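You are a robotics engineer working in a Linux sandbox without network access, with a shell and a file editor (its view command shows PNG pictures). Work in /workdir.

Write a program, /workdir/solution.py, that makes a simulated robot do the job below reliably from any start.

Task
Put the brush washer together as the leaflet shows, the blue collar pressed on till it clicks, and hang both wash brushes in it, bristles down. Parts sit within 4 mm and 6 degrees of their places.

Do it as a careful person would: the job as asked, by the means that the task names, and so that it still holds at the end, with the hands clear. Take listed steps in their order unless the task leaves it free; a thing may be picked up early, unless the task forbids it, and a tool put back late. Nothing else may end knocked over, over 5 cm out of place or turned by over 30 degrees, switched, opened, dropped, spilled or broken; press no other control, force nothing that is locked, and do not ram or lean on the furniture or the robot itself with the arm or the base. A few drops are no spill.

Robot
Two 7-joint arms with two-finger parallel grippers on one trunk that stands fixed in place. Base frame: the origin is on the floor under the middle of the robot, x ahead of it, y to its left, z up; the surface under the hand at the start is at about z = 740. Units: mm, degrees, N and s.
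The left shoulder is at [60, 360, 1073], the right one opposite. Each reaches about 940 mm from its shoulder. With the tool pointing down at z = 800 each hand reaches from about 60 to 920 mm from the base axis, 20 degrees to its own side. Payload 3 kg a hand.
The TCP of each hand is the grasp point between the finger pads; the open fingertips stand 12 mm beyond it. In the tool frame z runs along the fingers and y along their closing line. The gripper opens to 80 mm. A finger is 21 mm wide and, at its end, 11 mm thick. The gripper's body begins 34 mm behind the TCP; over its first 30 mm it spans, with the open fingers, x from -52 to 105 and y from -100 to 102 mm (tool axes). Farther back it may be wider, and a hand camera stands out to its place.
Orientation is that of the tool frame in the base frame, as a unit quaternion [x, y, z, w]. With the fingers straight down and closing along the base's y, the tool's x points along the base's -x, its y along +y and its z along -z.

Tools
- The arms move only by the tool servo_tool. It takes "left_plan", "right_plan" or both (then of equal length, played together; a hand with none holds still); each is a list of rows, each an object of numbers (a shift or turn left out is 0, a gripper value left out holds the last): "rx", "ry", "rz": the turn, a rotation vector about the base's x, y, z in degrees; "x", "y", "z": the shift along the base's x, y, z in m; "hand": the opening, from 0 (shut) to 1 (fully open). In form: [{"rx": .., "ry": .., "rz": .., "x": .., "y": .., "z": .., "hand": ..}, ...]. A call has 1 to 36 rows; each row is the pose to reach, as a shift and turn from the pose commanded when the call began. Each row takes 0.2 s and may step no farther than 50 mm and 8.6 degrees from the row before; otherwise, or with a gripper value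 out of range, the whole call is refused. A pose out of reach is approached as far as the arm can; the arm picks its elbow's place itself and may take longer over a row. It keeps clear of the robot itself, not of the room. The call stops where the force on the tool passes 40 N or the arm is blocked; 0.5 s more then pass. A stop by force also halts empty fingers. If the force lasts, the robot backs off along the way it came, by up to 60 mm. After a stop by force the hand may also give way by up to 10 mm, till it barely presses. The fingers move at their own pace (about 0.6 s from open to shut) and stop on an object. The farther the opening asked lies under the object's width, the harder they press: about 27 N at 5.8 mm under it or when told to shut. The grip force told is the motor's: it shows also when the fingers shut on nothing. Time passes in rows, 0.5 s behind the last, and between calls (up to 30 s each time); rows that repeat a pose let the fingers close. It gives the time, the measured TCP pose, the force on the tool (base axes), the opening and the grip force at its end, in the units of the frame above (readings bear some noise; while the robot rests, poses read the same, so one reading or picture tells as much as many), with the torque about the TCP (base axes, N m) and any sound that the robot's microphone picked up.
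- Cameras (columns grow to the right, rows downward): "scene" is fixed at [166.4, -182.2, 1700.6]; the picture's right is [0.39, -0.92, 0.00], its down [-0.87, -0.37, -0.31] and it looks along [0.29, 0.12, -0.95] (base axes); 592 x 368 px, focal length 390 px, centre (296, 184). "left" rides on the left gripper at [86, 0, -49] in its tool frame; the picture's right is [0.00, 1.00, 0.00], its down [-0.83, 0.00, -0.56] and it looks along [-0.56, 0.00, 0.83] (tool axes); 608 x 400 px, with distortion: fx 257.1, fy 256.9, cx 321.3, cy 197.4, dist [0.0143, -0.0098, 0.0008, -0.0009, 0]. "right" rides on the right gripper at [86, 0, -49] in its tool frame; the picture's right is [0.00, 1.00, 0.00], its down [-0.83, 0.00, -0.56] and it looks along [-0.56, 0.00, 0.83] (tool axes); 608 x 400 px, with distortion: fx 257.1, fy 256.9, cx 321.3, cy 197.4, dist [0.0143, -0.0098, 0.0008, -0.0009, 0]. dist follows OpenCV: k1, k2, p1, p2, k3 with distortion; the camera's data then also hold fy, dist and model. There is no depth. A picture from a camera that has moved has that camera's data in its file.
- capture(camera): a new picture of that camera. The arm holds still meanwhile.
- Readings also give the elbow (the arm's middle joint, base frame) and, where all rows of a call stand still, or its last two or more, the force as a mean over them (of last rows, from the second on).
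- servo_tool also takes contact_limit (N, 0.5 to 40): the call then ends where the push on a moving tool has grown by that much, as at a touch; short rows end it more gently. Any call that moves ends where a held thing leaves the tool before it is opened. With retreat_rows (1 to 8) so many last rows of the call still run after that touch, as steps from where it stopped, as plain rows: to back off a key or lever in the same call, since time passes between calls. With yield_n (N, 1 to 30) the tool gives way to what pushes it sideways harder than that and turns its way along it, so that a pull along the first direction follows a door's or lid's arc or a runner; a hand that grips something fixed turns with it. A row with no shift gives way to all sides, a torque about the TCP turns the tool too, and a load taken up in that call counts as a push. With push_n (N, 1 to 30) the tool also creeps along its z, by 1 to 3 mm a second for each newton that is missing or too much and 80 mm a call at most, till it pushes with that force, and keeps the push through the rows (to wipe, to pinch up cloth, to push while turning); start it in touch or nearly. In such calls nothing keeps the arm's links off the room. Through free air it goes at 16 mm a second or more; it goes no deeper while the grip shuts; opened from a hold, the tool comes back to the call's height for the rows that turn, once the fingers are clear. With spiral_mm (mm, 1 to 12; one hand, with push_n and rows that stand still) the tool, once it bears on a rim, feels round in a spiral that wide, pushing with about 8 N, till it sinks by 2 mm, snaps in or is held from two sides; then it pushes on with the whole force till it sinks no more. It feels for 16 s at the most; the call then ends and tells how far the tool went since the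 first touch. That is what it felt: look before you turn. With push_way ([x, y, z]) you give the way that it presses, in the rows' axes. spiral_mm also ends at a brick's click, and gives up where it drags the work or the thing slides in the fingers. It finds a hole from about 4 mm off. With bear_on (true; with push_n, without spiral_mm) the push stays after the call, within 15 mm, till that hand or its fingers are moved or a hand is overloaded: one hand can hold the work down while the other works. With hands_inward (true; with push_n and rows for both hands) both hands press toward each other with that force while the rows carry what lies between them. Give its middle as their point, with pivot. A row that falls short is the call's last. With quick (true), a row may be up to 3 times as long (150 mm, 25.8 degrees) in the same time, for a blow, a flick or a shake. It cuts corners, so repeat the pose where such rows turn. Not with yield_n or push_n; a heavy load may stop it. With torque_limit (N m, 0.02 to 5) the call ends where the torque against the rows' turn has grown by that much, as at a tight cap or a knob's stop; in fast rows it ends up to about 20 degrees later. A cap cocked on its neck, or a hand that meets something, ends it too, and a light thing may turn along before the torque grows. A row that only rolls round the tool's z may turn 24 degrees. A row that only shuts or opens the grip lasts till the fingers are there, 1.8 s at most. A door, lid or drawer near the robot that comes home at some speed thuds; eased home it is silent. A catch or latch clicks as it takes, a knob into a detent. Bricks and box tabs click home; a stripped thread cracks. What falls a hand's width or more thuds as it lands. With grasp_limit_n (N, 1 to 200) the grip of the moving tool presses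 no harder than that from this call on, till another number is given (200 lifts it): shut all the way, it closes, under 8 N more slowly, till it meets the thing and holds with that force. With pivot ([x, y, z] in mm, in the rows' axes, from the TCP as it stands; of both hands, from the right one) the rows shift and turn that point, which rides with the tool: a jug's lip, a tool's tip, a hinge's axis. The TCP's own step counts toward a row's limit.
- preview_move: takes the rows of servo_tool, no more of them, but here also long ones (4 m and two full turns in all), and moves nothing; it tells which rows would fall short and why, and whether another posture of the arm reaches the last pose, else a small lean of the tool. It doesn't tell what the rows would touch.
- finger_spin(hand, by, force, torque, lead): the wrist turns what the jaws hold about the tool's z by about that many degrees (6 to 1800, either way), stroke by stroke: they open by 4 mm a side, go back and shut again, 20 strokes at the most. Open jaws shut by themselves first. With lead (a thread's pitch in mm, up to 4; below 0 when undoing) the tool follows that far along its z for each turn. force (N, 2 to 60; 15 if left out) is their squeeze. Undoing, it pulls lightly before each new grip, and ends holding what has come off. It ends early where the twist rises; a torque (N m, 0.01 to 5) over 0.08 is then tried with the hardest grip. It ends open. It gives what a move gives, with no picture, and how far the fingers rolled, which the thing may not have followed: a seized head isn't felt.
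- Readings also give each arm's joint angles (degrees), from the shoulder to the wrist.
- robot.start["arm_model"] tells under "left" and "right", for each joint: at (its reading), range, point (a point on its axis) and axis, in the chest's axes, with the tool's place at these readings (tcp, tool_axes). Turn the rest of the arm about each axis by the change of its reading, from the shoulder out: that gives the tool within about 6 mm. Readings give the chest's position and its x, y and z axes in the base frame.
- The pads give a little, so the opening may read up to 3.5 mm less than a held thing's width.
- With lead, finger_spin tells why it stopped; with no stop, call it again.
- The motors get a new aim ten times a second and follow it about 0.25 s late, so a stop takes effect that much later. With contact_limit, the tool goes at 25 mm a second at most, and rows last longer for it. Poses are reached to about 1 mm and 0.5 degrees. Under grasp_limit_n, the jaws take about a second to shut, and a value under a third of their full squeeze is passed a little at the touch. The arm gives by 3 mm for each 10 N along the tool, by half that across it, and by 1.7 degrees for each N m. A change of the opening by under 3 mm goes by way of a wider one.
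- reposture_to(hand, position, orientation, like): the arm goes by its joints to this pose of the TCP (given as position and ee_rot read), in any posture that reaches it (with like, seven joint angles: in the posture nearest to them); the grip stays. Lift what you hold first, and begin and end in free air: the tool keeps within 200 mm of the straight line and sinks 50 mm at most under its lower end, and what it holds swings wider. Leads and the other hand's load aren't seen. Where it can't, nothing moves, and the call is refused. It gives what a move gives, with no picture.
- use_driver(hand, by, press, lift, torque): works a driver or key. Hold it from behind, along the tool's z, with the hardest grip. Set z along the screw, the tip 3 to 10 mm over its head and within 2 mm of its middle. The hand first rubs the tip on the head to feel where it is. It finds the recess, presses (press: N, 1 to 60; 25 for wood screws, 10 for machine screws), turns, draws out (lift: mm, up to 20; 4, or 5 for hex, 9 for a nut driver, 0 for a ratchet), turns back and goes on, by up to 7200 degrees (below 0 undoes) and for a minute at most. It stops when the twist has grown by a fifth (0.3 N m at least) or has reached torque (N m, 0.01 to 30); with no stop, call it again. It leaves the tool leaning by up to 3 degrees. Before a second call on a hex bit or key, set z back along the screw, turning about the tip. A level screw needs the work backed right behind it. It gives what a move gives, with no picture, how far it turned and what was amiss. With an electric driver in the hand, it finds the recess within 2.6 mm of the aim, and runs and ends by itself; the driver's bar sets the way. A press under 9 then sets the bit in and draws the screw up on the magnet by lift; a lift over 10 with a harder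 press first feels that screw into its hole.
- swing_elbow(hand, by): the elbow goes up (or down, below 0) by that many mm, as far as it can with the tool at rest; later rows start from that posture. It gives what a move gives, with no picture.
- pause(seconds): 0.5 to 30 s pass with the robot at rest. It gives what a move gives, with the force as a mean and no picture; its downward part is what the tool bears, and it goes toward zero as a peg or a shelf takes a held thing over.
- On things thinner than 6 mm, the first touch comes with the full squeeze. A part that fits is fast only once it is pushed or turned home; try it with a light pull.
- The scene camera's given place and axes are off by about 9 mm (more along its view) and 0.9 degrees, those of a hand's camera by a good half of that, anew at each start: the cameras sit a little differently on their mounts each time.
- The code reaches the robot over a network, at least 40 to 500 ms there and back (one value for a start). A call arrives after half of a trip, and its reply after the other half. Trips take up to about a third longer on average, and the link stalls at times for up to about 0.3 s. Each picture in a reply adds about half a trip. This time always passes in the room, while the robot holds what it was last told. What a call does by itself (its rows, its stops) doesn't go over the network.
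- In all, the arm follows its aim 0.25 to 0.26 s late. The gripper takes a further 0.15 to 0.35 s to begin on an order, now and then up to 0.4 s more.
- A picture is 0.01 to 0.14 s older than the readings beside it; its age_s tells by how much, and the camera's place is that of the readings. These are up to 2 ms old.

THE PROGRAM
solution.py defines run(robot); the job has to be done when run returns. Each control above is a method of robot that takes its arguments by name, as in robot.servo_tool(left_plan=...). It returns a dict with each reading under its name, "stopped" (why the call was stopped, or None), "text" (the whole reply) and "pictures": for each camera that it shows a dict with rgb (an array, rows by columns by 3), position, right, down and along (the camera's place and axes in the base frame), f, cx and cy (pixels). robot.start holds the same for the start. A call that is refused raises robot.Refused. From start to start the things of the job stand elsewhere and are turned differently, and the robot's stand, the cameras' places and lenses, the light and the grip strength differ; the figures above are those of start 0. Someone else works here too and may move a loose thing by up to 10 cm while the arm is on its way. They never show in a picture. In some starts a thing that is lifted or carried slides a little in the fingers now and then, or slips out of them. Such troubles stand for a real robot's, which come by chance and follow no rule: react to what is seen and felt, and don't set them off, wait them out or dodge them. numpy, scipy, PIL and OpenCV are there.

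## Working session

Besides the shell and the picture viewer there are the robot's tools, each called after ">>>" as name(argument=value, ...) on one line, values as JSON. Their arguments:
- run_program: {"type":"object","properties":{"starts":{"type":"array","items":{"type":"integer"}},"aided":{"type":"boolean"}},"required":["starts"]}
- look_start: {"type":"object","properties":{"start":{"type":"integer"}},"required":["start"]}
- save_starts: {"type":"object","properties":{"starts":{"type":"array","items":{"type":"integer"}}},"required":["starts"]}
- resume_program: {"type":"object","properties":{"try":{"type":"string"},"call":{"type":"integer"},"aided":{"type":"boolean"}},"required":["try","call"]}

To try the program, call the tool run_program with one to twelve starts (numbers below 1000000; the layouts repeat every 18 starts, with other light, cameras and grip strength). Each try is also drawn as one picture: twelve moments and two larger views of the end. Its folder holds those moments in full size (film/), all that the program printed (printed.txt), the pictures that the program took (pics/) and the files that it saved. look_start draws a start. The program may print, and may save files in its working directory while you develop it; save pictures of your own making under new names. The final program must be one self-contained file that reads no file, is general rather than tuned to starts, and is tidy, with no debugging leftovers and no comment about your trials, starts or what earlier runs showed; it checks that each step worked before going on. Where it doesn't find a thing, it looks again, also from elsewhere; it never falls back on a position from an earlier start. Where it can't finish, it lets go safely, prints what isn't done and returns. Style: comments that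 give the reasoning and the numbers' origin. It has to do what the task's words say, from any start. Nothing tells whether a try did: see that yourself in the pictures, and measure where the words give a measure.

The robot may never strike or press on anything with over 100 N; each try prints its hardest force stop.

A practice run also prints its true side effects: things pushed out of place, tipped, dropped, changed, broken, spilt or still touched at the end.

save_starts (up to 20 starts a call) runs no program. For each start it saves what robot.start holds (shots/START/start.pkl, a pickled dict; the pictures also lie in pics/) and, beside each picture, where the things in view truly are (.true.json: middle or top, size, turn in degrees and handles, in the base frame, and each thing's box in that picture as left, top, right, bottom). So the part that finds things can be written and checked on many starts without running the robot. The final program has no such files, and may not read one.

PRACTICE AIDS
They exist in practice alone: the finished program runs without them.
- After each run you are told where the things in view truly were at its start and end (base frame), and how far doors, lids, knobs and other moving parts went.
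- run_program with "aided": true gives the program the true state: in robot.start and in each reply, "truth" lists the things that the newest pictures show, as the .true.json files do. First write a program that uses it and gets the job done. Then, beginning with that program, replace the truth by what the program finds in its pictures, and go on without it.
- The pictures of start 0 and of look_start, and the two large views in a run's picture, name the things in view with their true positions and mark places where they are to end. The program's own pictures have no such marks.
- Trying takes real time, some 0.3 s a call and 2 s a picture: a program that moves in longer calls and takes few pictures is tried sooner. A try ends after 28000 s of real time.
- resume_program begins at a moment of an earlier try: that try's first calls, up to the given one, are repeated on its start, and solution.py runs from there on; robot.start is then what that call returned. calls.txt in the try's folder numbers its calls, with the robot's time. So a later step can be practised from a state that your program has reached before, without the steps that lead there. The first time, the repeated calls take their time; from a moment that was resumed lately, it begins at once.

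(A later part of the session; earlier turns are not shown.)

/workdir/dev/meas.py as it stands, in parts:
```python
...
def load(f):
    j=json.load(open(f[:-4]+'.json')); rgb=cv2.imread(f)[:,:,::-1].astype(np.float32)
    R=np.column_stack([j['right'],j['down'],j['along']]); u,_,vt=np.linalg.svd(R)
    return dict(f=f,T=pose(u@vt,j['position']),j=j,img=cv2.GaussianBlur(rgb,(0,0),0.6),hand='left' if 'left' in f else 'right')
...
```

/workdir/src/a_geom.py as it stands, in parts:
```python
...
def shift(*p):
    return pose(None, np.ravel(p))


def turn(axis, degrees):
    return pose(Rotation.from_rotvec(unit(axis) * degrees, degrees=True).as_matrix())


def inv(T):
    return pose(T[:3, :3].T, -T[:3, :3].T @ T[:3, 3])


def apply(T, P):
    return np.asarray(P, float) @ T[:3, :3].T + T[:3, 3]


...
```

```bash
cd /workdir && cat dev/off.py dev/t1.py dev/x_arm.py dev/x_phys.py dev/m.py dev/crop.py
```

```text
import pickle,sys,time,glob,json
for f in ['a_geom','b_parts','c_fit','d_arm']: exec(open(f'/workdir/src/{f}.py').read())
np.set_printoptions(suppress=True,linewidth=170,precision=2)
def draw(views,things,out='/workdir/dev/v.png',zoom=2,cols=3,crop=True,mask=False,maxw=1500):
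    ims=[]
    for v in views:
        im=v.rgb[:,:,::-1].copy()
        if mask: im[v.open==0]//=2
        im=cv2.resize(im,None,fx=zoom,fy=zoom,interpolation=cv2.INTER_CUBIC); al=[]
        for t in things:
            _,p,n=v.outline(t,things); al.append(p)
            for u in p: cv2.circle(im,tuple(int(round(a)) for a in (u+0.5)*zoom-0.5),1 if zoom>1.5 else 0,(0,255,0) if t.name!='green' else (255,0,255),-1)
        al=np.vstack(al) if al else []
        if crop and len(al):
            lo=np.maximum(al.min(0)*zoom-25,0).astype(int); hi=(al.max(0)*zoom+25).astype(int); im=im[lo[1]:hi[1],lo[0]:hi[0]]
        ims.append(im[::-1,::-1])
    H=max(i.shape[0] for i in ims); W=max(i.shape[1] for i in ims)
    ims=[cv2.copyMakeBorder(i,0,H-i.shape[0],0,W-i.shape[1],0) for i in ims]
    while len(ims)%cols: ims.append(np.zeros_like(ims[0]))
    im=np.vstack([np.hstack(ims[i:i+cols]) for i in range(0,len(ims),cols)]); s=min(1,maxw/max(im.shape))
    cv2.imwrite(out,cv2.resize(im,None,fx=s,fy=s,interpolation=cv2.INTER_AREA))
from off import *
D=pickle.load(open(sys.argv[1],'rb')); T=D['truth']
M={h:Unknown(np.eye(4),(5,5,5,.7,.7,.7)) for h in('left','right')}
V=[View(l['pic'],l['hand'],M[l['hand']],{l['hand']:l['T']},{l['hand']:l['gap']}) for l in D['log']]
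for v,l in zip(V,D['log']):
    v.tag=l['tag']
    if v.tag!='rep': d=v.stated[:3,3]-(l['T']@MOUNT)[:3,3]; print(v.hand,v.tag,'base',d,'tool',d@l['T'][:3,:3],rotvec(v.stated@inv(l['T']@MOUNT)))
p=T['washer pot']; c=np.array(p['centre'])-11.5*heading(p['yaw']); c[2]=751
pot=Thing('pot',shift(c)@turn(Z,p['yaw']),(20,20,10,.05,.05,10))
b=T['brush washer board']; board=Thing('board',shift(*b['centre'][:2],751)@turn(Z,b['yaw']+90),(20,20,10,.05,.05,10))
t=time.time()
for v in V: v.noise.expect((.4,.4,.4,.06,.06,.06))
fit([pot,board],V,reaches=(12,9,6,4,3,2,1.5,1.5),mounts=True); print(time.time()-t)
print(pot.T[:3,3],bearing(pot.T[:3,0]),board.T[:3,3],c)
for h in M: print(h,offset(np.eye(4),M[h].T),np.sqrt(np.diag(M[h].doubt)))
for v in V: print(v.hand,v.tag,v.T[:3,:3]@v.noise.T[:3,3],rotvec(v.noise.T),'%.2f %.2f'%(support(pot,[v]),support(board,[v],[pot])))
draw([V[0],V[1],V[3],V[4]],[pot,board],zoom=2,cols=2,crop=False,mask=True)


class Arm:
    def __init__(s,robot,h):
        s.r=robot; s.h=h; d=robot.start
        s.chain=Chain(d['arm_model'][h],pose(np.array(d['chest axes']).T,d['chest position'])); s.read(d); s.log=[]
    def read(s,d):
        s.d=d; s.T=pose(Rotation.from_quat(d[s.h+'_ee_rot']).as_matrix(),d[s.h+'_position']); s.q=np.array(d[s.h+'_joint angles']); s.gap=d[s.h+'_finger_gap']; s.F=np.array(d[s.h+'_force'])
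    def play(s,poses,hand=None,ref=None,**kw):
        ref=s.T if ref is None else ref; poses=list(poses)
        while poses:
            rows=[]
            while poses and len(rows)<36 and apart(poses[0],ref)[1]<165:
                P=poses.pop(0); rows.append(dict(zip(('x','y','z','rx','ry','rz'),map(float,np.r_[(P[:3,3]-ref[:3,3])/1000,rotvec(P@inv(ref))]))))
                if hand is not None: rows[-1]['hand']=hand
            ref=P; s.read(s.r.servo_tool(**{s.h+'_plan':rows},**kw))
            if s.d['stopped']: print('  stopped:',s.d['stopped']); break
        return s.d
    def line(s,T,step=30,still=1,**kw): return s.play(paced([s.T,T],step)+[T]*still,**kw)
    def goto(s,T,**kw):
        q,c=s.chain.postures([T]); q=q[0]
        assert np.isfinite(c[0]),'unreachable'
        W=s.chain.forward(np.linspace(s.q,q,21))[0]; W[0]=s.T; W[-1]=T
        s.play(paced(W,45)+[T]*2,**kw)
        print(s.h,'goto',T[:3,3].round(),'cost %.1f'%c[0],'q',q.round(),'got',s.q.round(),'miss %.1f %.1f'%apart(s.T,T),'fk %.1f %.1f'%apart(s.T,s.chain.forward(s.q)[0][0]),'t',s.d['clock'])
    def grip(s,mm,**kw): s.play([s.T]*3,hand=mm/80,**kw); print('  grip',mm,'->',s.gap,s.d[s.h+'_grasp_force'])
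    def shot(s,tag=''):
        d=s.r.capture(camera=s.h); p=d['pictures'][s.h]
        s.log.append(dict(tag=tag,pic=p,hand=s.h,T=s.T.copy(),gap=s.gap,truth=d.get('truth'))); return p
def looking(target,yaw,tilt,dist,roll=0):
    T=turn(Z,yaw)@turn(Y,tilt)@turn(X,roll)@DOWN; C=T@MOUNT
    return shift(np.array(target)-C[:3,2]*dist-C[:3,3])@T
np.set_printoptions(suppress=True,linewidth=160)
import pickle
def say(A,t=''): print('   ',t,A.T[:3,3],'F',A.F,'tq',A.d[A.h+'_torque'],'gap',A.gap,{k:v for k,v in A.d.items() if k not in KEYS and k!='truth'})
def exact(A,T):
    for i in range(3):
        A.line(T,still=2)
        if apart(A.T,T)[0]<0.4: break
def run(robot):
    global KEYS
    L=Arm(robot,'left'); R=Arm(robot,'right'); KEYS=set(robot.start)|{h+'_mean force' for h in('left','right')}
    pot=shift(490.9,-87.2,751)@turn(Z,158)
    R.goto(looking(pot[:3,3]+(0,0,80),90,-25,300))
    G=shift(403.4,192.1,740+77)@DOWN
    L.goto(shift(0,0,80)@G,hand=0.5); exact(L,G); L.grip(0); L.line(shift(0,0,110)@G); L.shot('sieve'); say(L)
    P=shift(490.9,-87.2,751+10+77)@DOWN
    L.line(shift(0,0,90)@P); exact(L,shift(0,0,75)@P); L.shot('sieve'); R.shot('sieve')
    L.line(shift(0,0,-8)@P,contact_limit=5); say(L,'sieve down'); L.shot('sieve'); L.grip(30); L.line(shift(0,0,100)@P); L.shot('sieve'); R.shot('sieve')
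    G=shift(565.6,154.6,750.7+25)@DOWN
    L.goto(shift(0,0,120)@G,hand=1); L.line(shift(0,0,20)@G); exact(L,G); L.grip(0); L.line(shift(0,0,150)@G); L.shot('collar'); say(L)
    P=shift(490.9,-87.2,751+76.3-8+25)@DOWN
    L.line(shift(0,0,80)@P); R.shot('collar'); exact(L,shift(0,0,20)@P); L.shot('collar'); R.shot('collar')
    L.line(shift(0,0,-4)@P,contact_limit=4); say(L,'collar touch')
    for i in range(14):
        L.play([shift(0,0,-1.2)@L.T]*3); say(L,'press')
        if L.F[2]>36: break
    R.shot('collar')
    L.grip(80); L.line(shift(0,0,100)@P); L.shot('collar'); R.shot('collar')
    L.goto(looking(pot[:3,3]+(0,0,100),-70,-25,300))
    # post
    def tilted(d,a):
        d=unit(d); return frame(-Z*np.cos(np.radians(a))+d*np.sin(np.radians(a)),d)
    def stand(yaw,a): return frame(-Z*np.sin(np.radians(a))+heading(yaw)*np.cos(np.radians(a)),-Z)
    post=frame(-heading(89.8),Z,np.array([595.9,-62.4,763.7])+65.5*heading(89.8))
    G=shift(apply(post,(4.5,0,86)))@tilted(heading(89.8),35)
    R.goto(shift(0,0,150)@G,hand=0.35); R.shot('post'); R.line(shift(0,0,20)@G); exact(R,G); say(R); R.grip(0); inh=inv(R.T)@post; R.line(shift(0,0,200)@G); R.shot('post'); say(R)
    P=pot@shift(61,0,7.5)@turn(Z,90)@inv(inh); print('approach',P[:3,2])
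    R.goto(shift(0,0,130)@P); exact(R,shift(0,0,46)@P); R.shot('post'); L.shot('post')
    R.line(shift(0,0,-4)@P,contact_limit=6); say(R,'post in'); print(P[:3,3]); R.shot('post'); L.shot('post')
    R.grip(25); R.line(R.T@shift(0,0,-50)); R.shot('post'); L.shot('post'); R.line(shift(0,0,100)@R.T)
    # hanger
    han=shift(627.8,-254.3,751)@turn(Z,-45.76)@shift(40.3,0,0)
    G=han@shift(0,0,25)@frame(-Z,-X)
    R.goto(shift(0,0,200)@G,hand=0.5); R.line(shift(0,0,20)@G); exact(R,G); R.grip(0); inh=inv(R.T)@han; R.line(shift(0,0,200)@G); R.shot('hanger'); say(R)
    H=pot@shift(61,0,7.5+131-22); P=H@inv(inh)
    R.goto(shift(0,0,80)@P); exact(R,shift(0,0,28)@P); R.shot('hanger'); L.shot('hanger')
    R.line(shift(0,0,-5)@P,contact_limit=6); say(R,'hanger on'); print(P[:3,3]); R.shot('hanger'); L.shot('hanger')
    R.grip(40); R.line(shift(0,0,100)@R.T); R.shot('hanger'); L.shot('hanger')
    for tip,x in (((530,-198.1,765.1),-44),((529.7,-263,765.3),-78)):
        br=frame(-heading(-.2),Z,tip)
        G=shift(apply(br,(4,0,124)))@tilted(heading(-.2),32)
        R.goto(shift(0,0,250)@G,hand=0.4); R.line(shift(0,0,20)@G); exact(R,G); say(R); R.grip(0); inh=inv(R.T)@br; R.line(shift(0,0,260)@G); R.shot('brush'); say(R)
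        P=H@shift(x,0,11.8-99.3)@turn(Z,90)@inv(inh); print('approach',P[:3,2])
        R.goto(shift(0,0,130)@P); exact(R,shift(0,0,104)@P); R.shot('brush'); L.shot('brush')
        R.line(shift(0,0,-4)@P,contact_limit=5); say(R,'brush in'); print(P[:3,3]); R.shot('brush'); L.shot('brush')
        R.grip(20); R.line(R.T@shift(0,0,-50)); R.shot('brush'); L.shot('brush'); R.line(shift(0,0,100)@R.T)
    pickle.dump(dict(log=L.log+R.log),open('log.pkl','wb'))
import sys, cv2, numpy as np
# usage: m.py out cols scale rot files...
out,cols,sc,rot=sys.argv[1],int(sys.argv[2]),float(sys.argv[3]),int(sys.argv[4])
ims=[cv2.imread(f) for f in sys.argv[5:]]
if rot: ims=[i[::-1,::-1] for i in ims]
ims=[cv2.resize(i,None,fx=sc,fy=sc,interpolation=cv2.INTER_CUBIC if sc>1 else cv2.INTER_AREA) for i in ims]
for i,f in zip(ims,sys.argv[5:]): cv2.putText(i,f.split('/')[-1][:-4],(3,14),0,0.5,(0,255,255),1)
H=max(i.shape[0] for i in ims); W=max(i.shape[1] for i in ims)
ims=[cv2.copyMakeBorder(i,0,H-i.shape[0],0,W-i.shape[1],0) for i in ims]
while len(ims)%cols: ims.append(np.zeros_like(ims[0]))
cv2.imwrite(out,np.vstack([np.hstack(ims[i:i+cols]) for i in range(0,len(ims),cols)]))
import sys, cv2, numpy as np
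# crop.py out scale cols file:x,y,w,h ...   (coordinates in the unrotated picture; shown rotated by 180)
out,sc,cols=sys.argv[1],float(sys.argv[2]),int(sys.argv[3]); ims=[]
for a in sys.argv[4:]:
    f,b=a.split(':'); x,y,w,h=map(int,b.split(','))
    ims.append(cv2.resize(cv2.imread(f)[y:y+h,x:x+w][::-1,::-1],None,fx=sc,fy=sc,interpolation=cv2.INTER_CUBIC))
H=max(i.shape[0] for i in ims); W=max(i.shape[1] for i in ims)
ims=[cv2.copyMakeBorder(i,0,H-i.shape[0],0,W-i.shape[1],0) for i in ims]
while len(ims)%cols: ims.append(np.zeros_like(ims[0]))
cv2.imwrite(out,np.vstack([np.hstack(ims[i:i+cols]) for i in range(0,len(ims),cols)]))
```

```bash
cd /workdir && ls runs/007_start0 runs/007_start0/pics && cat runs/007_start0/printed.txt | cut -c1-220 | head -80 && P=runs/007_start0/pics && python dev/m.py dev/v.png 3 0.85 1 $P/015_left.png $P/016_right.png $P/033_left.png $P/036_right.png $P/039_left.png $P/040_right.png $P/059_right.png $P/063_left.png $P/064_right.png
```

```text
runs/007_start0:
calls.txt
film
film.png
pics
printed.txt
solution.py

runs/007_start0/pics:
000_left.json
000_left.png
000_right.json
000_right.png
000_scene.json
000_scene.png
010_left.json
010_left.png
015_left.json
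015_left.png
016_right.json
016_right.png
019_left.json
019_left.png
022_left.json
022_left.png
023_right.json
023_right.png
033_left.json
033_left.png
036_right.json
036_right.png
039_left.json
039_left.png
040_right.json
040_right.png
059_right.json
059_right.png
063_left.json
063_left.png
064_right.json
064_right.png
070_right.json
070_right.png
079_right.json
079_right.png
085_right.json
085_right.png
086_left.json
086_left.png
089_right.json
089_right.png
090_left.json
090_left.png
093_right.json
093_right.png
094_left.json
094_left.png
105_right.json
105_right.png
112_right.json
112_right.png
113_left.json
113_left.png
115_right.json
115_right.png
117_left.json
117_left.png
120_right.json
120_right.png
121_left.json
121_left.png
right goto [ 491. -246.  977.] cost 0.3 q [   8.  -10.    1.  147.   36.   46. -108.] got [  16.  -10.   -8.  147.   34.   45. -107.] miss 1.1 0.0 fk 0.6 0.0 t 4.1
left goto [403. 192. 897.] cost 1.2 q [ 20.  -9.   6. 159.   2.  29.  25.] got [ 20.  -9.   6. 159.   2.  30.  25.] miss 0.9 0.0 fk 0.5 0.1 t 6.8
  grip 0 -> 12.2 27.2
     [402.8 191.4 927.2] F [ 0.3 -0.2 -1.1] tq [0.01, 0.03, -0.03] gap 12.2 {"left joints allow a turn about the tool's z of": [280.0, -100.0]}
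  stopped: stopped in row 5 (left hand): the force on the tool changed by as much as was asked; the commanded pose now lies on the row's line, as far along as the tool got
    sieve down [491.5 -87.7 839. ] F [ 0.4  0.  -0.7] tq [-0.01, -0.05, 0.02] gap 12.2 {"left joints allow a turn about the tool's z of": [290.0, -100.0], 'stopped in row 5 (left hand)': "the force on the tool changed by
  grip 30 -> 30.2 0.2
left goto [566. 155. 896.] cost 0.3 q [ 17.  15.   5. 128.  -2.  37.  23.] got [ 14.  15.   8. 128.  -4.  38.  25.] miss 2.3 0.3 fk 0.4 0.0 t 32.2
  grip 0 -> 56.6 26.5
     [566.6 153.1 926.4] F [ 0.1  0.  -1. ] tq [-0.02, 0.02, 0.03] gap 56.6 {"left joints allow a turn about the tool's z of": [240.0, -100.0]}
  stopped: stopped in row 3 (left hand): the force on the tool changed by as much as was asked; the commanded pose now lies on the row's line, as far along as the tool got
    collar touch [492.  -87.2 851.6] F [-0.2  0.1  0. ] tq [0.06, 0.01, -0.04] gap 56.4 {"left joints allow a turn about the tool's z of": [290.0, -110.0], 'stopped in row 3 (left hand)': "the force on the tool changed b
    press [491.8 -87.3 851.6] F [ 0.2 -0.4  0.2] tq [0.04, 0.05, 0.01] gap 56.4 {"left joints allow a turn about the tool's z of": [290.0, -110.0]}
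    press [491.9 -87.4 851.4] F [-0.2  0.9  2.8] tq [0.16, 0.06, 0.01] gap 56.4 {"left joints allow a turn about the tool's z of": [290.0, -110.0]}
    press [491.9 -87.4 851.5] F [-0.5  1.6  4.5] tq [0.22, 0.07, -0.01] gap 56.4 {"left joints allow a turn about the tool's z of": [290.0, -110.0]}
    press [491.9 -87.4 851.4] F [ 0.  -1.1  7.5] tq [0.3, 0.12, -0.01] gap 56.4 {"left joints allow a turn about the tool's z of": [290.0, -110.0]}
    press [492.  -87.4 851.2] F [-0.5 -0.4  9.5] tq [0.4, 0.17, 0.03] gap 56.4 {"left joints allow a turn about the tool's z of": [290.0, -110.0]}
    press [492.  -87.4 851.2] F [-0.2 -0.5  9.1] tq [0.38, 0.19, 0.0] gap 56.4 {"left joints allow a turn about the tool's z of": [290.0, -110.0]}
    press [492.5 -87.7 850.9] F [-1.4  2.4 12.6] tq [0.61, 0.27, 0.0] gap 56.4 {"left joints allow a turn about the tool's z of": [290.0, -110.0]}
    press [492.4 -87.9 850.9] F [ 1.   1.9 14.6] tq [0.66, 0.26, 0.0] gap 56.4 {"left joints allow a turn about the tool's z of": [290.0, -110.0]}
    press [492.5 -87.9 850.7] F [ 0.1  1.9 16.4] tq [0.72, 0.29, 0.0] gap 56.4 {"left joints allow a turn about the tool's z of": [290.0, -110.0]}
    press [492.7 -88.  850.6] F [ 0.1  2.  18.8] tq [0.85, 0.29, -0.05] gap 56.4 {"left joints allow a turn about the tool's z of": [290.0, -110.0]}
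    press [492.7 -88.  850.5] F [ 1.1  0.3 19.7] tq [0.86, 0.32, -0.04] gap 56.4 {"left joints allow a turn about the tool's z of": [290.0, -110.0]}
    press [492.8 -88.  850.4] F [ 1.   0.6 22.2] tq [0.92, 0.35, -0.02] gap 56.4 {"left joints allow a turn about the tool's z of": [290.0, -110.0]}
    press [493.4 -88.1 849.6] F [ 0.   2.4 25.3] tq [1.09, 0.38, -0.14] gap 56.4 {"left joints allow a turn about the tool's z of": [290.0, -110.0]}
    press [493.5 -88.2 849.5] F [-1.2  3.8 25.3] tq [1.16, 0.37, -0.1] gap 56.6 {"left joints allow a turn about the tool's z of": [290.0, -110.0]}
  grip 80 -> 80.1 0.1
left goto [436.  62. 997.] cost 0.8 q [ 28. -12.  10. 150.  38.  25. -64.] got [ 18. -12.  20. 149.  41.  26. -66.] miss 1.9 0.3 fk 0.5 0.1 t 76.1
right goto [596. -83. 918.] cost 0.6 q [ 17.  19.   6. 121.  54.  39.  69.] got [ 24.  19.  -2. 121.  56.  41.  68.] miss 0.5 0.2 fk 0.4 0.1 t 83.3
  stopped: stopped in row 8 (right hand): the force on the tool passed its limit at 54 N (the readings are from after the stop); the commanded pose is now the measured one
  stopped: stopped in row 3 (right hand): the force on the tool passed its limit at 59 N (the readings are from after the stop); the commanded pose is now the measured one
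  stopped: stopped in row 3 (right hand): the force on the tool passed its limit at 45 N (the readings are from after the stop); the commanded pose is now the measured one
  stopped: stopped in row 3 (right hand): the force on the tool passed its limit at 71 N (the readings are from after the stop); the commanded pose is now the measured one
     [598.6 -83.2 806.6] F [-0.4 -1.9  4.2] tq [-0.06, 0.29, 0.27] gap 27.7 {"right joints allow a turn about the tool's z of": [50.0, -350.0], 'stops so far': '4, the hardest at 71 N', 'stopped in row 3 (right hand)': '
  grip 0 -> 0.1 20.8
     [595.9 -84.  967. ] F [-0.3  0.1  0.6] tq [0.0, -0.03, -0.03] gap 0.1 {"right joints allow a turn about the tool's z of": [40.0, -280.0], 'stops so far': '4, the hardest at 71 N'}
approach [ 0.41446914  0.72791004 -0.54622551]
right goto [ 414. -104.  975.] cost 2.3 q [  28.  -16.    7.  159.  125.   28. -142.] got [  22.  -17.   12.  159.  125.   29. -140.] miss 1.0 0.3 fk 0.4 0.1 t 99.3
    post in [ 413.7 -104.1  841.9] F [-0.5 -0.6  0.4] tq [-0.01, -0.02, 0.02] gap 0.1 {"right joints allow a turn about the tool's z of": [290.0, -40.0], 'stops so far': '4, the hardest at 71 N'}
[ 414.32253569 -104.36334563  844.58765722]
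  grip 25 -> 25.2 0.1
right goto [ 656. -283.  976.] cost 0.3 q [  7.  15.   0. 114.  -0.  52.  53.] got [ 17.  15. -10. 113.   3.  52.  51.] miss 2.0 0.1 fk 0.4 0.1 t 118.0
  grip 0 -> 18.9 26.3
     [ 654.4 -284.1  976.6] F [-0.6  0.7 -0.2] tq [0.0, -0.03, 0.02] gap 18.9 {"right joints allow a turn about the tool's z of": [70.0, -270.0], 'stops so far': '4, the hardest at 71 N'}
right goto [434. -65. 972.] cost 0.3 q [  29.   -4.   10.  140.    1.   44. -121.] got [ 105.  -10.  -67.  139.  -11.   46. -111.] miss 2.7 1.6 fk 0.4 0.1 t 137.2
    hanger on [433.7 -64.9 888.1] F [ 0.4 -0.6 -0.9] tq [0.05, 0.03, 0.02] gap 18.9 {"right joints allow a turn about the tool's z of": [220.0, -130.0], 'stops so far': '4, the hardest at 71 N'}
[434.1510302  -64.62076464 892.2       ]
  grip 40 -> 39.5 0.0
Traceback (most recent call last):
  File "solution.py", line 403, in run
    R.goto(shift(0,0,250)@G,hand=0.4); R.line(shift(0,0,20)@G); exact(R,G); say(R); R.grip(0); inh=inv(R.T)@br; R.line(shift(0,0,260)@G); R.shot('brush'); say(R)
    ~~~~~~^^^^^^^^^^^^^^^^^^^^^^^^^^^
  File "solution.py", line 342, in goto
    assert np.isfinite(c[0]),'unreachable'
           ~~~~~~~~~~~^^^^^^
AssertionError: unreachable
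```

View /workdir/dev/v.png

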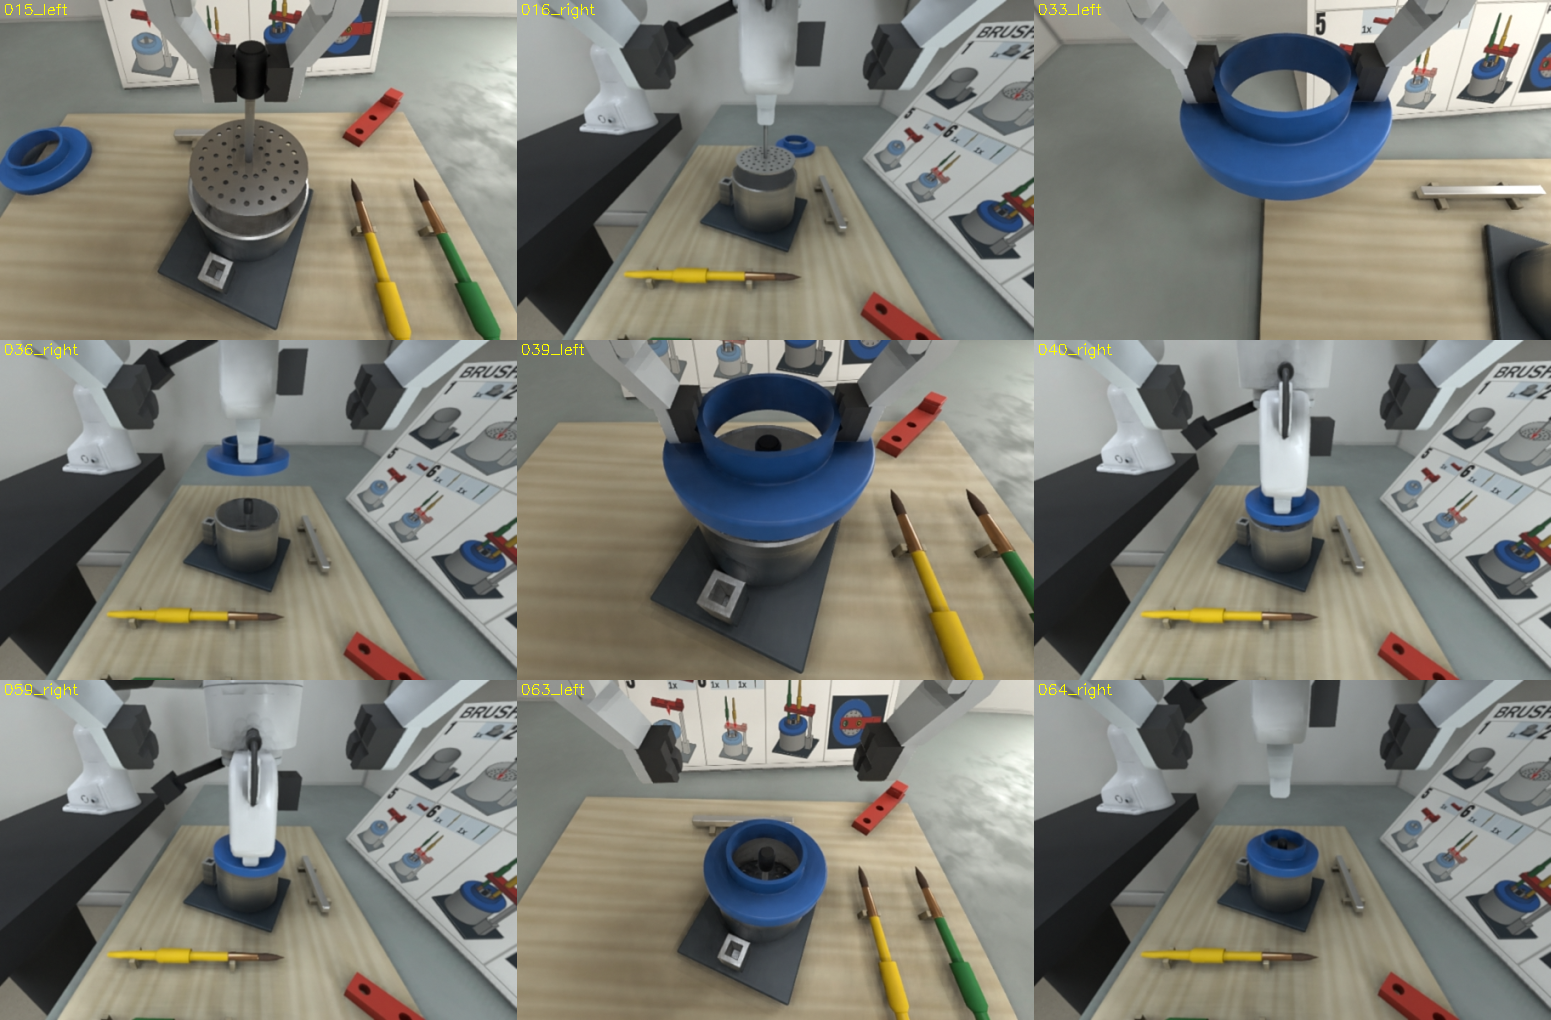

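View /workdir/start0/pics/000_scene.png

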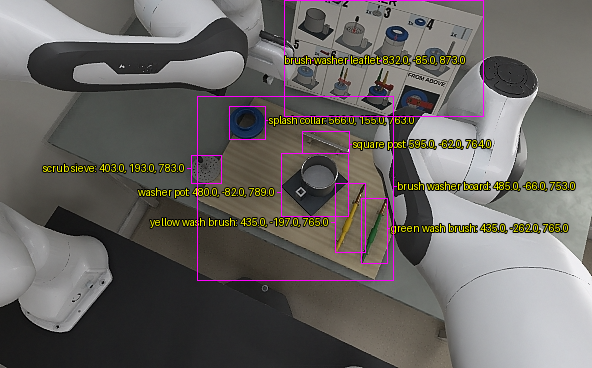

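```bash
cd /workdir && P=runs/007_start0/pics && python dev/crop.py dev/v.png 4 3 $P/036_right.png:270,200,120,110 $P/040_right.png:255,125,120,110 $P/059_right.png:255,125,120,110 $P/064_right.png:255,125,120,110 $P/063_left.png:240,100,130,110  $P/086_left.png:255,125,120,110
```

```text
(no output)
```

View /workdir/dev/v.png

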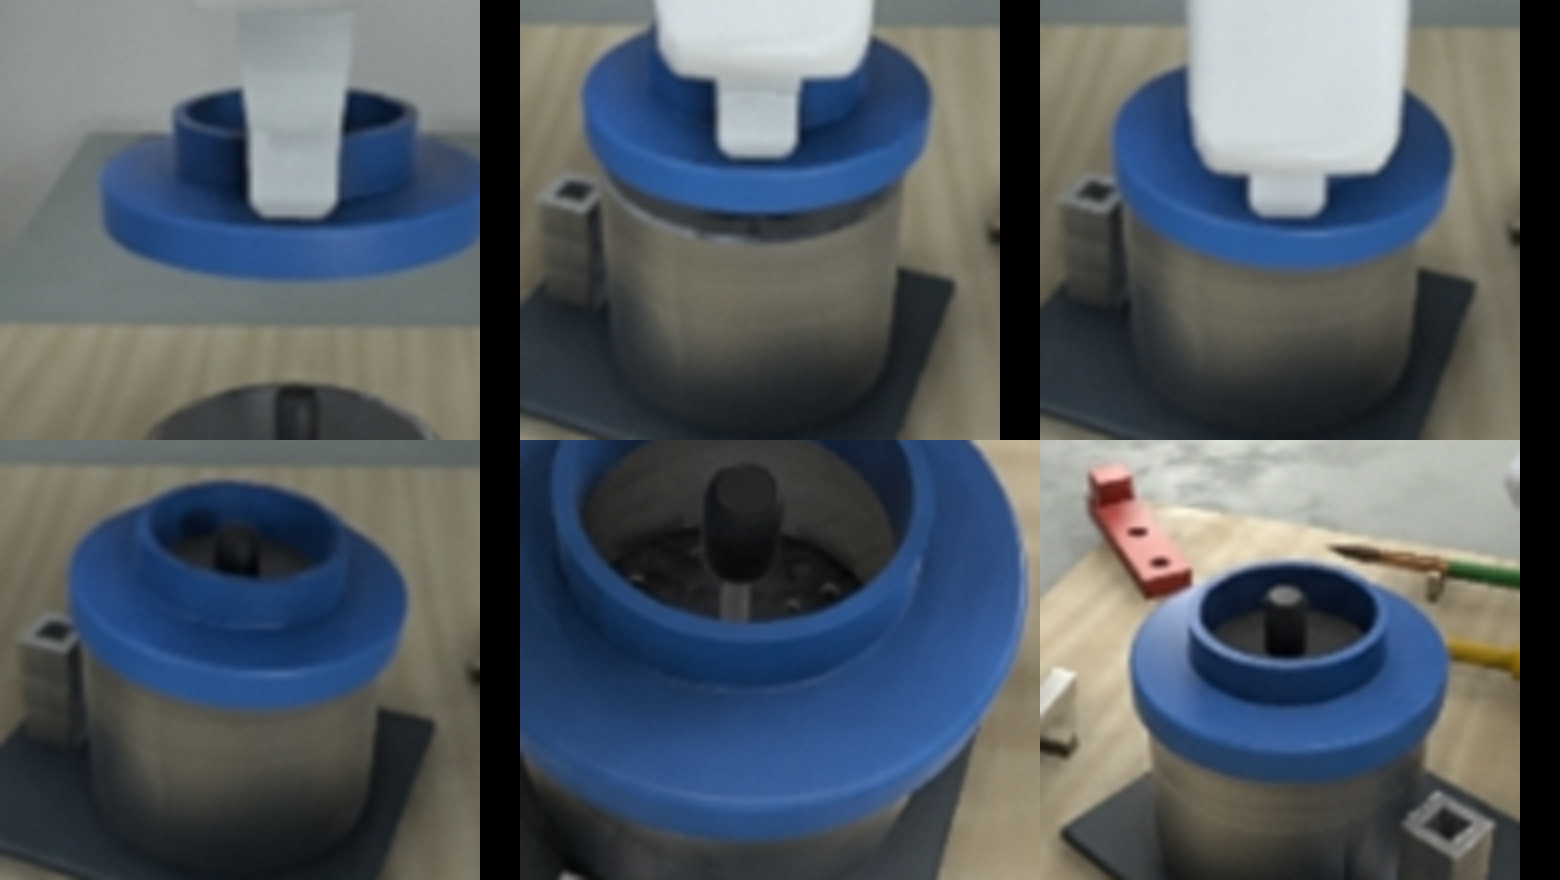

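```bash
cd /workdir && cat > dev/rel.py <<'E'
from off import *
for s in range(18):
    T={}
    for f in glob.glob(f'/workdir/shots/{s}/**/*.true.json',recursive=True):
        j=json.load(open(f))
        if s==0 and not T: print(str(j)[:600])
        for t in (j if isinstance(j,list) else j.get('things',j)):
            if isinstance(t,dict): T[t['name']]=t
            else: T[t]=j[t]
    b=T['brush washer board']; yaw=(b['yaw']+90+45)%90-45; B=inv(shift(*b['centre'][:2],751)@turn(Z,yaw))
    o=f'{s} {np.round(b["centre"][:2])} {yaw:.1f}'
    for n in ('square post','yellow wash brush','green wash brush','brush washer leaflet','washer pot'):
        if n in T: o+=' | %s %s %.0f'%(n.split()[0 if 'brush' in n[3:] else -1][:3],apply(B,T[n]['centre']).round().astype(int),(T[n]['yaw']-yaw))
    print(o)
E
cd dev && python rel.py
```

```text
{'time_s': 0.0, 'things': [{'name': 'washer pot', 'centre': [480.0, -82.0, 789.0], 'size': [133.0, 110.0, 76.0], 'yaw': 158.0, 'tilt': 0, 'foot_top_z': [751.0, 827.0], 'box': [281, 153, 348, 216]}, {'name': 'scrub sieve', 'centre': [403.0, 193.0, 783.0], 'size': [77.0, 77.0, 85.0], 'yaw': -23.0, 'tilt': 1, 'foot_top_z': [740.0, 826.0], 'box': [191, 155, 221, 183]}, {'name': 'square post', 'centre': [595.0, -62.0, 764.0], 'size': [10.0, 10.0, 131.0], 'yaw': 101.0, 'tilt': 90, 'foot_top_z': [759.0, 769.0], 'box': [302, 131, 349, 153]}, {'name': 'brush hanger', 'centre': [627.0, -254.0, 764.0], '
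0 [485. -66.] 0.0 | pos [110   4  13] 101 | yel [ -50 -131   14] -90 | gre [ -50 -196   14] -90 | lea [347 -19 122] -85 | pot [ -5 -16  38] 158
1 [655.  90.] 0.0 | pos [110   5  13] -94 | yel [ -49 -131   14] -90 | gre [ -49 -196   14] -90 | pot [ 4 34 38] 92
2 [550.  -2.] 1.0 | pos [110   5  13] -14 | yel [ -49 -131   14] -90 | gre [ -49 -196   14] -90 | lea [321  80 122] -100 | pot [-115   -9   38] -31
3 [654. 117.] -1.0 | pos [110   5  13] 102 | yel [ -49 -131   14] -90 | gre [ -50 -196   14] -90 | pot [  3 -14  38] 99
4 [596.  83.] -3.0 | pos [110   6  13] -3 | yel [ -48 -131   14] -90 | gre [ -48 -196   14] -90 | lea [325 -84 122] -94 | pot [-121   -2   38] -14
5 [592.  78.] 0.0 | pos [110   5  13] -10 | yel [ -50 -130   14] -90 | gre [ -51 -195   14] -90 | pot [-71  13  38] -66
6 [655. -10.] 0.0 | pos [110   5  13] -19 | yel [ -49 -130   14] -90 | gre [ -49 -195   14] -90 | pot [-94  33  38] 12
7 [546. 130.] -1.0 | pos [110   6  13] 8 | yel [ -49 -131   14] -90 | gre [ -49 -196   14] -90 | pot [-126  -32   38] -165
8 [505.  22.] 1.0 | pos [110   6  13] -66 | yel [ -48 -131   14] -90 | gre [ -48 -196   14] -90 | lea [347  52 122] -92 | pot [-4 22 38] -76
9 [552.  64.] -1.0 | pos [110   6  13] -19 | yel [ -49 -131   14] -90 | gre [ -49 -196   14] -90 | pot [-90  32  38] -100
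10 [591.  24.] 2.0 | pos [110   5  13] -50 | yel [ -50 -130   14] -90 | gre [ -49 -195   14] -90 | pot [-17  41  38] -9
11 [553.  -7.] -2.0 | pos [110   5  13] 122 | yel [ -49 -131   14] -90 | gre [ -49 -196   14] -90 | lea [327  16 122] -82 | pot [ 18 -34  38] 87
12 [546. 139.] 0.0 | pos [110   5  13] -98 | yel [ -49 -131   14] -90 | gre [ -49 -196   14] -90 | lea [317 -72 122] -93 | pot [-4 12 38] 132
13 [548.  74.] 2.0 | pos [110   4  13] -18 | yel [ -51 -131   14] -90 | gre [ -51 -195   14] -90 | lea [338 -58 122] -92 | pot [-105   18   38] 84
14 [603.  62.] -5.0 | pos [110   5  13] 5 | yel [ -50 -131   14] -90 | gre [ -49 -196   14] -90 | pot [-92 -23  38] -45
15 [633.  11.] 0.0 | pos [110   6  13] -15 | yel [ -48 -131   14] -90 | gre [ -47 -196   14] -90 | pot [-84  27  38] -95
16 [605. -16.] -5.0 | pos [110   6  13] -80 | yel [ -49 -131   14] -90 | gre [ -49 -195   14] -90 | lea [317  49 122] -79 | pot [-2 27 38] 46
17 [590.  55.] -1.0 | pos [110   5  13] 55 | yel [ -51 -130   14] -90 | gre [ -51 -195   14] -90 | lea [317  94 122] -83 | pot [-27 -35  38] -167
```

```bash
cd /workdir && df -h . | tail -1 && du -sh runs/* && head -20 runs/007_start0/calls.txt | cut -c1-200 && cat runs/007_start0/pics/015_left.json && python - <<'E'
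import pickle
d=pickle.load(open('shots/3/start.pkl','rb'))
print({k:(v if k not in('pictures','arm_model','text','truth') else '...') for k,v in d.items()}); print(d['arm_model']['left']); print(d['text'][:1500])
E
```

```text
/dev/vda        252G  1.5G   80G   2% /
872K	runs/002_start1
6.1M	runs/003_start0
12M	runs/004_start0
7.8M	runs/005_start0
35M	runs/006_start2
14M	runs/007_start0
1 4.1 s servo_tool
2 6.8 s servo_tool
3 8.9 s servo_tool
4 10.1 s servo_tool
5 11.3 s servo_tool
6 13.0 s servo_tool
7 15.0 s servo_tool
8 15.1 s capture
9 18.4 s servo_tool
10 20.0 s servo_tool
11 21.2 s servo_tool
12 21.3 s capture
13 21.4 s capture
14 25.5 s servo_tool
15 25.6 s capture
16 27.2 s servo_tool
17 29.2 s servo_tool
18 29.4 s capture
19 29.5 s capture
20 32.2 s servo_tool
{"position": [404.8, -88.1, 961.6], "right": [-0.0004, 1.0, -0.0014], "down": [0.827, 0.0011, 0.5623], "along": [0.5623, -0.001, -0.827], "f": 257.1, "cx": 321.3, "cy": 197.4, "fy": 256.9, "dist": [0.0143, -0.0098, 0.0008, -0.0009, 0], "model": "radial", "age_s": 0.05}{'stopped': None, 'text': '...', 'clock': 0.0, 'left_position': [483.8, 261.3, 1107.0], 'left_ee_rot': [0.0, 1.0, 0.0, 0.0], 'left_force': [-0.5, -0.6, 0.2], 'left_torque': [0.02, -0.02, 0.03], 'left_finger_gap': 79.8, 'left_grasp_force': 0.2, 'left_joint angles': [4.8, -21.2, 7.5, 135.4, 3.0, 65.7, 10.6], 'left_elbow': [19.7, 353.2, 1397.6], 'right_position': [511.6, -149.2, 1018.0], 'right_ee_rot': [0.0, 1.0, 0.0, 0.0], 'right_force': [0.2, 0.6, 0.1], 'right_torque': [0.03, -0.02, 0.01], 'right_finger_gap': 80.4, 'right_grasp_force': 0.1, 'right_joint angles': [19.8, -4.8, 5.1, 132.5, 0.5, 52.3, 24.6], 'right_elbow': [108.4, -333.3, 1394.6], 'chest position': [0.0, 0.1, 1073.1], 'chest axes': [[1.0, 0.0, 0.0], [0.0, 1.0, 0.0], [0.0, 0.0,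 1.0]], 'pictures': '...', 'arm_model': '...'}
{'at': [4.83, -21.23, 7.54, 135.45, 2.99, 65.65, 10.63], 'range': [[-164.0, 164.0], [-99.0, 99.0], [-164.0, 164.0], [6.0, 174.0], [-164.0, 164.0], [-33.0, 179.0], [-209.0, 119.0]], 'point': [[60.0, 360.0, 0.0], [60.0, 360.0, 0.0], [-54.0, 369.6, 294.6], [21.0, 352.4, 324.2], [397.5, 277.4, 240.9], [397.5, 277.4, 240.9], [483.9, 261.2, 133.9]], 'axis': [[0.0, 0.0, -1.0], [0.0841, 0.9965, 0.0], [0.3609, -0.0305, -0.9321], [0.2053, 0.9776, 0.0475], [-0.8954, 0.168, 0.4124], [0.1844, 0.9829, -0.0001], [0.0001, 0.0001, 1.0]], 'slides': [False, False, False, False, False, False, False], 'tcp': [483.9, 261.2, 33.9], 'tool_axes': [[-1.0, 0.0, 0.0001], [0.0, 1.0, -0.0001], [-0.0001, -0.0001, -1.0]]}
clock: 0.0
left_position: [483.8, 261.3, 1107.0]
left_ee_rot: [0.0, 1.0, 0.0, 0.0]
left_force: [-0.5, -0.6, 0.2]
left_torque: [0.02, -0.02, 0.03]
left_finger_gap: 79.8
left_grasp_force: 0.2
left_joint angles: [4.8, -21.2, 7.5, 135.4, 3.0, 65.7, 10.6]
left_elbow: [19.7, 353.2, 1397.6]
right_position: [511.6, -149.2, 1018.0]
right_ee_rot: [0.0, 1.0, 0.0, 0.0]
right_force: [0.2, 0.6, 0.1]
right_torque: [0.03, -0.02, 0.01]
right_finger_gap: 80.4
right_grasp_force: 0.1
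right_joint angles: [19.8, -4.8, 5.1, 132.5, 0.5, 52.3, 24.6]
right_elbow: [108.4, -333.3, 1394.6]
chest position: [0.0, 0.1, 1073.1]
chest axes: [[1.0, 0.0, 0.0], [0.0, 1.0, 0.0], [0.0, 0.0, 1.0]]
```

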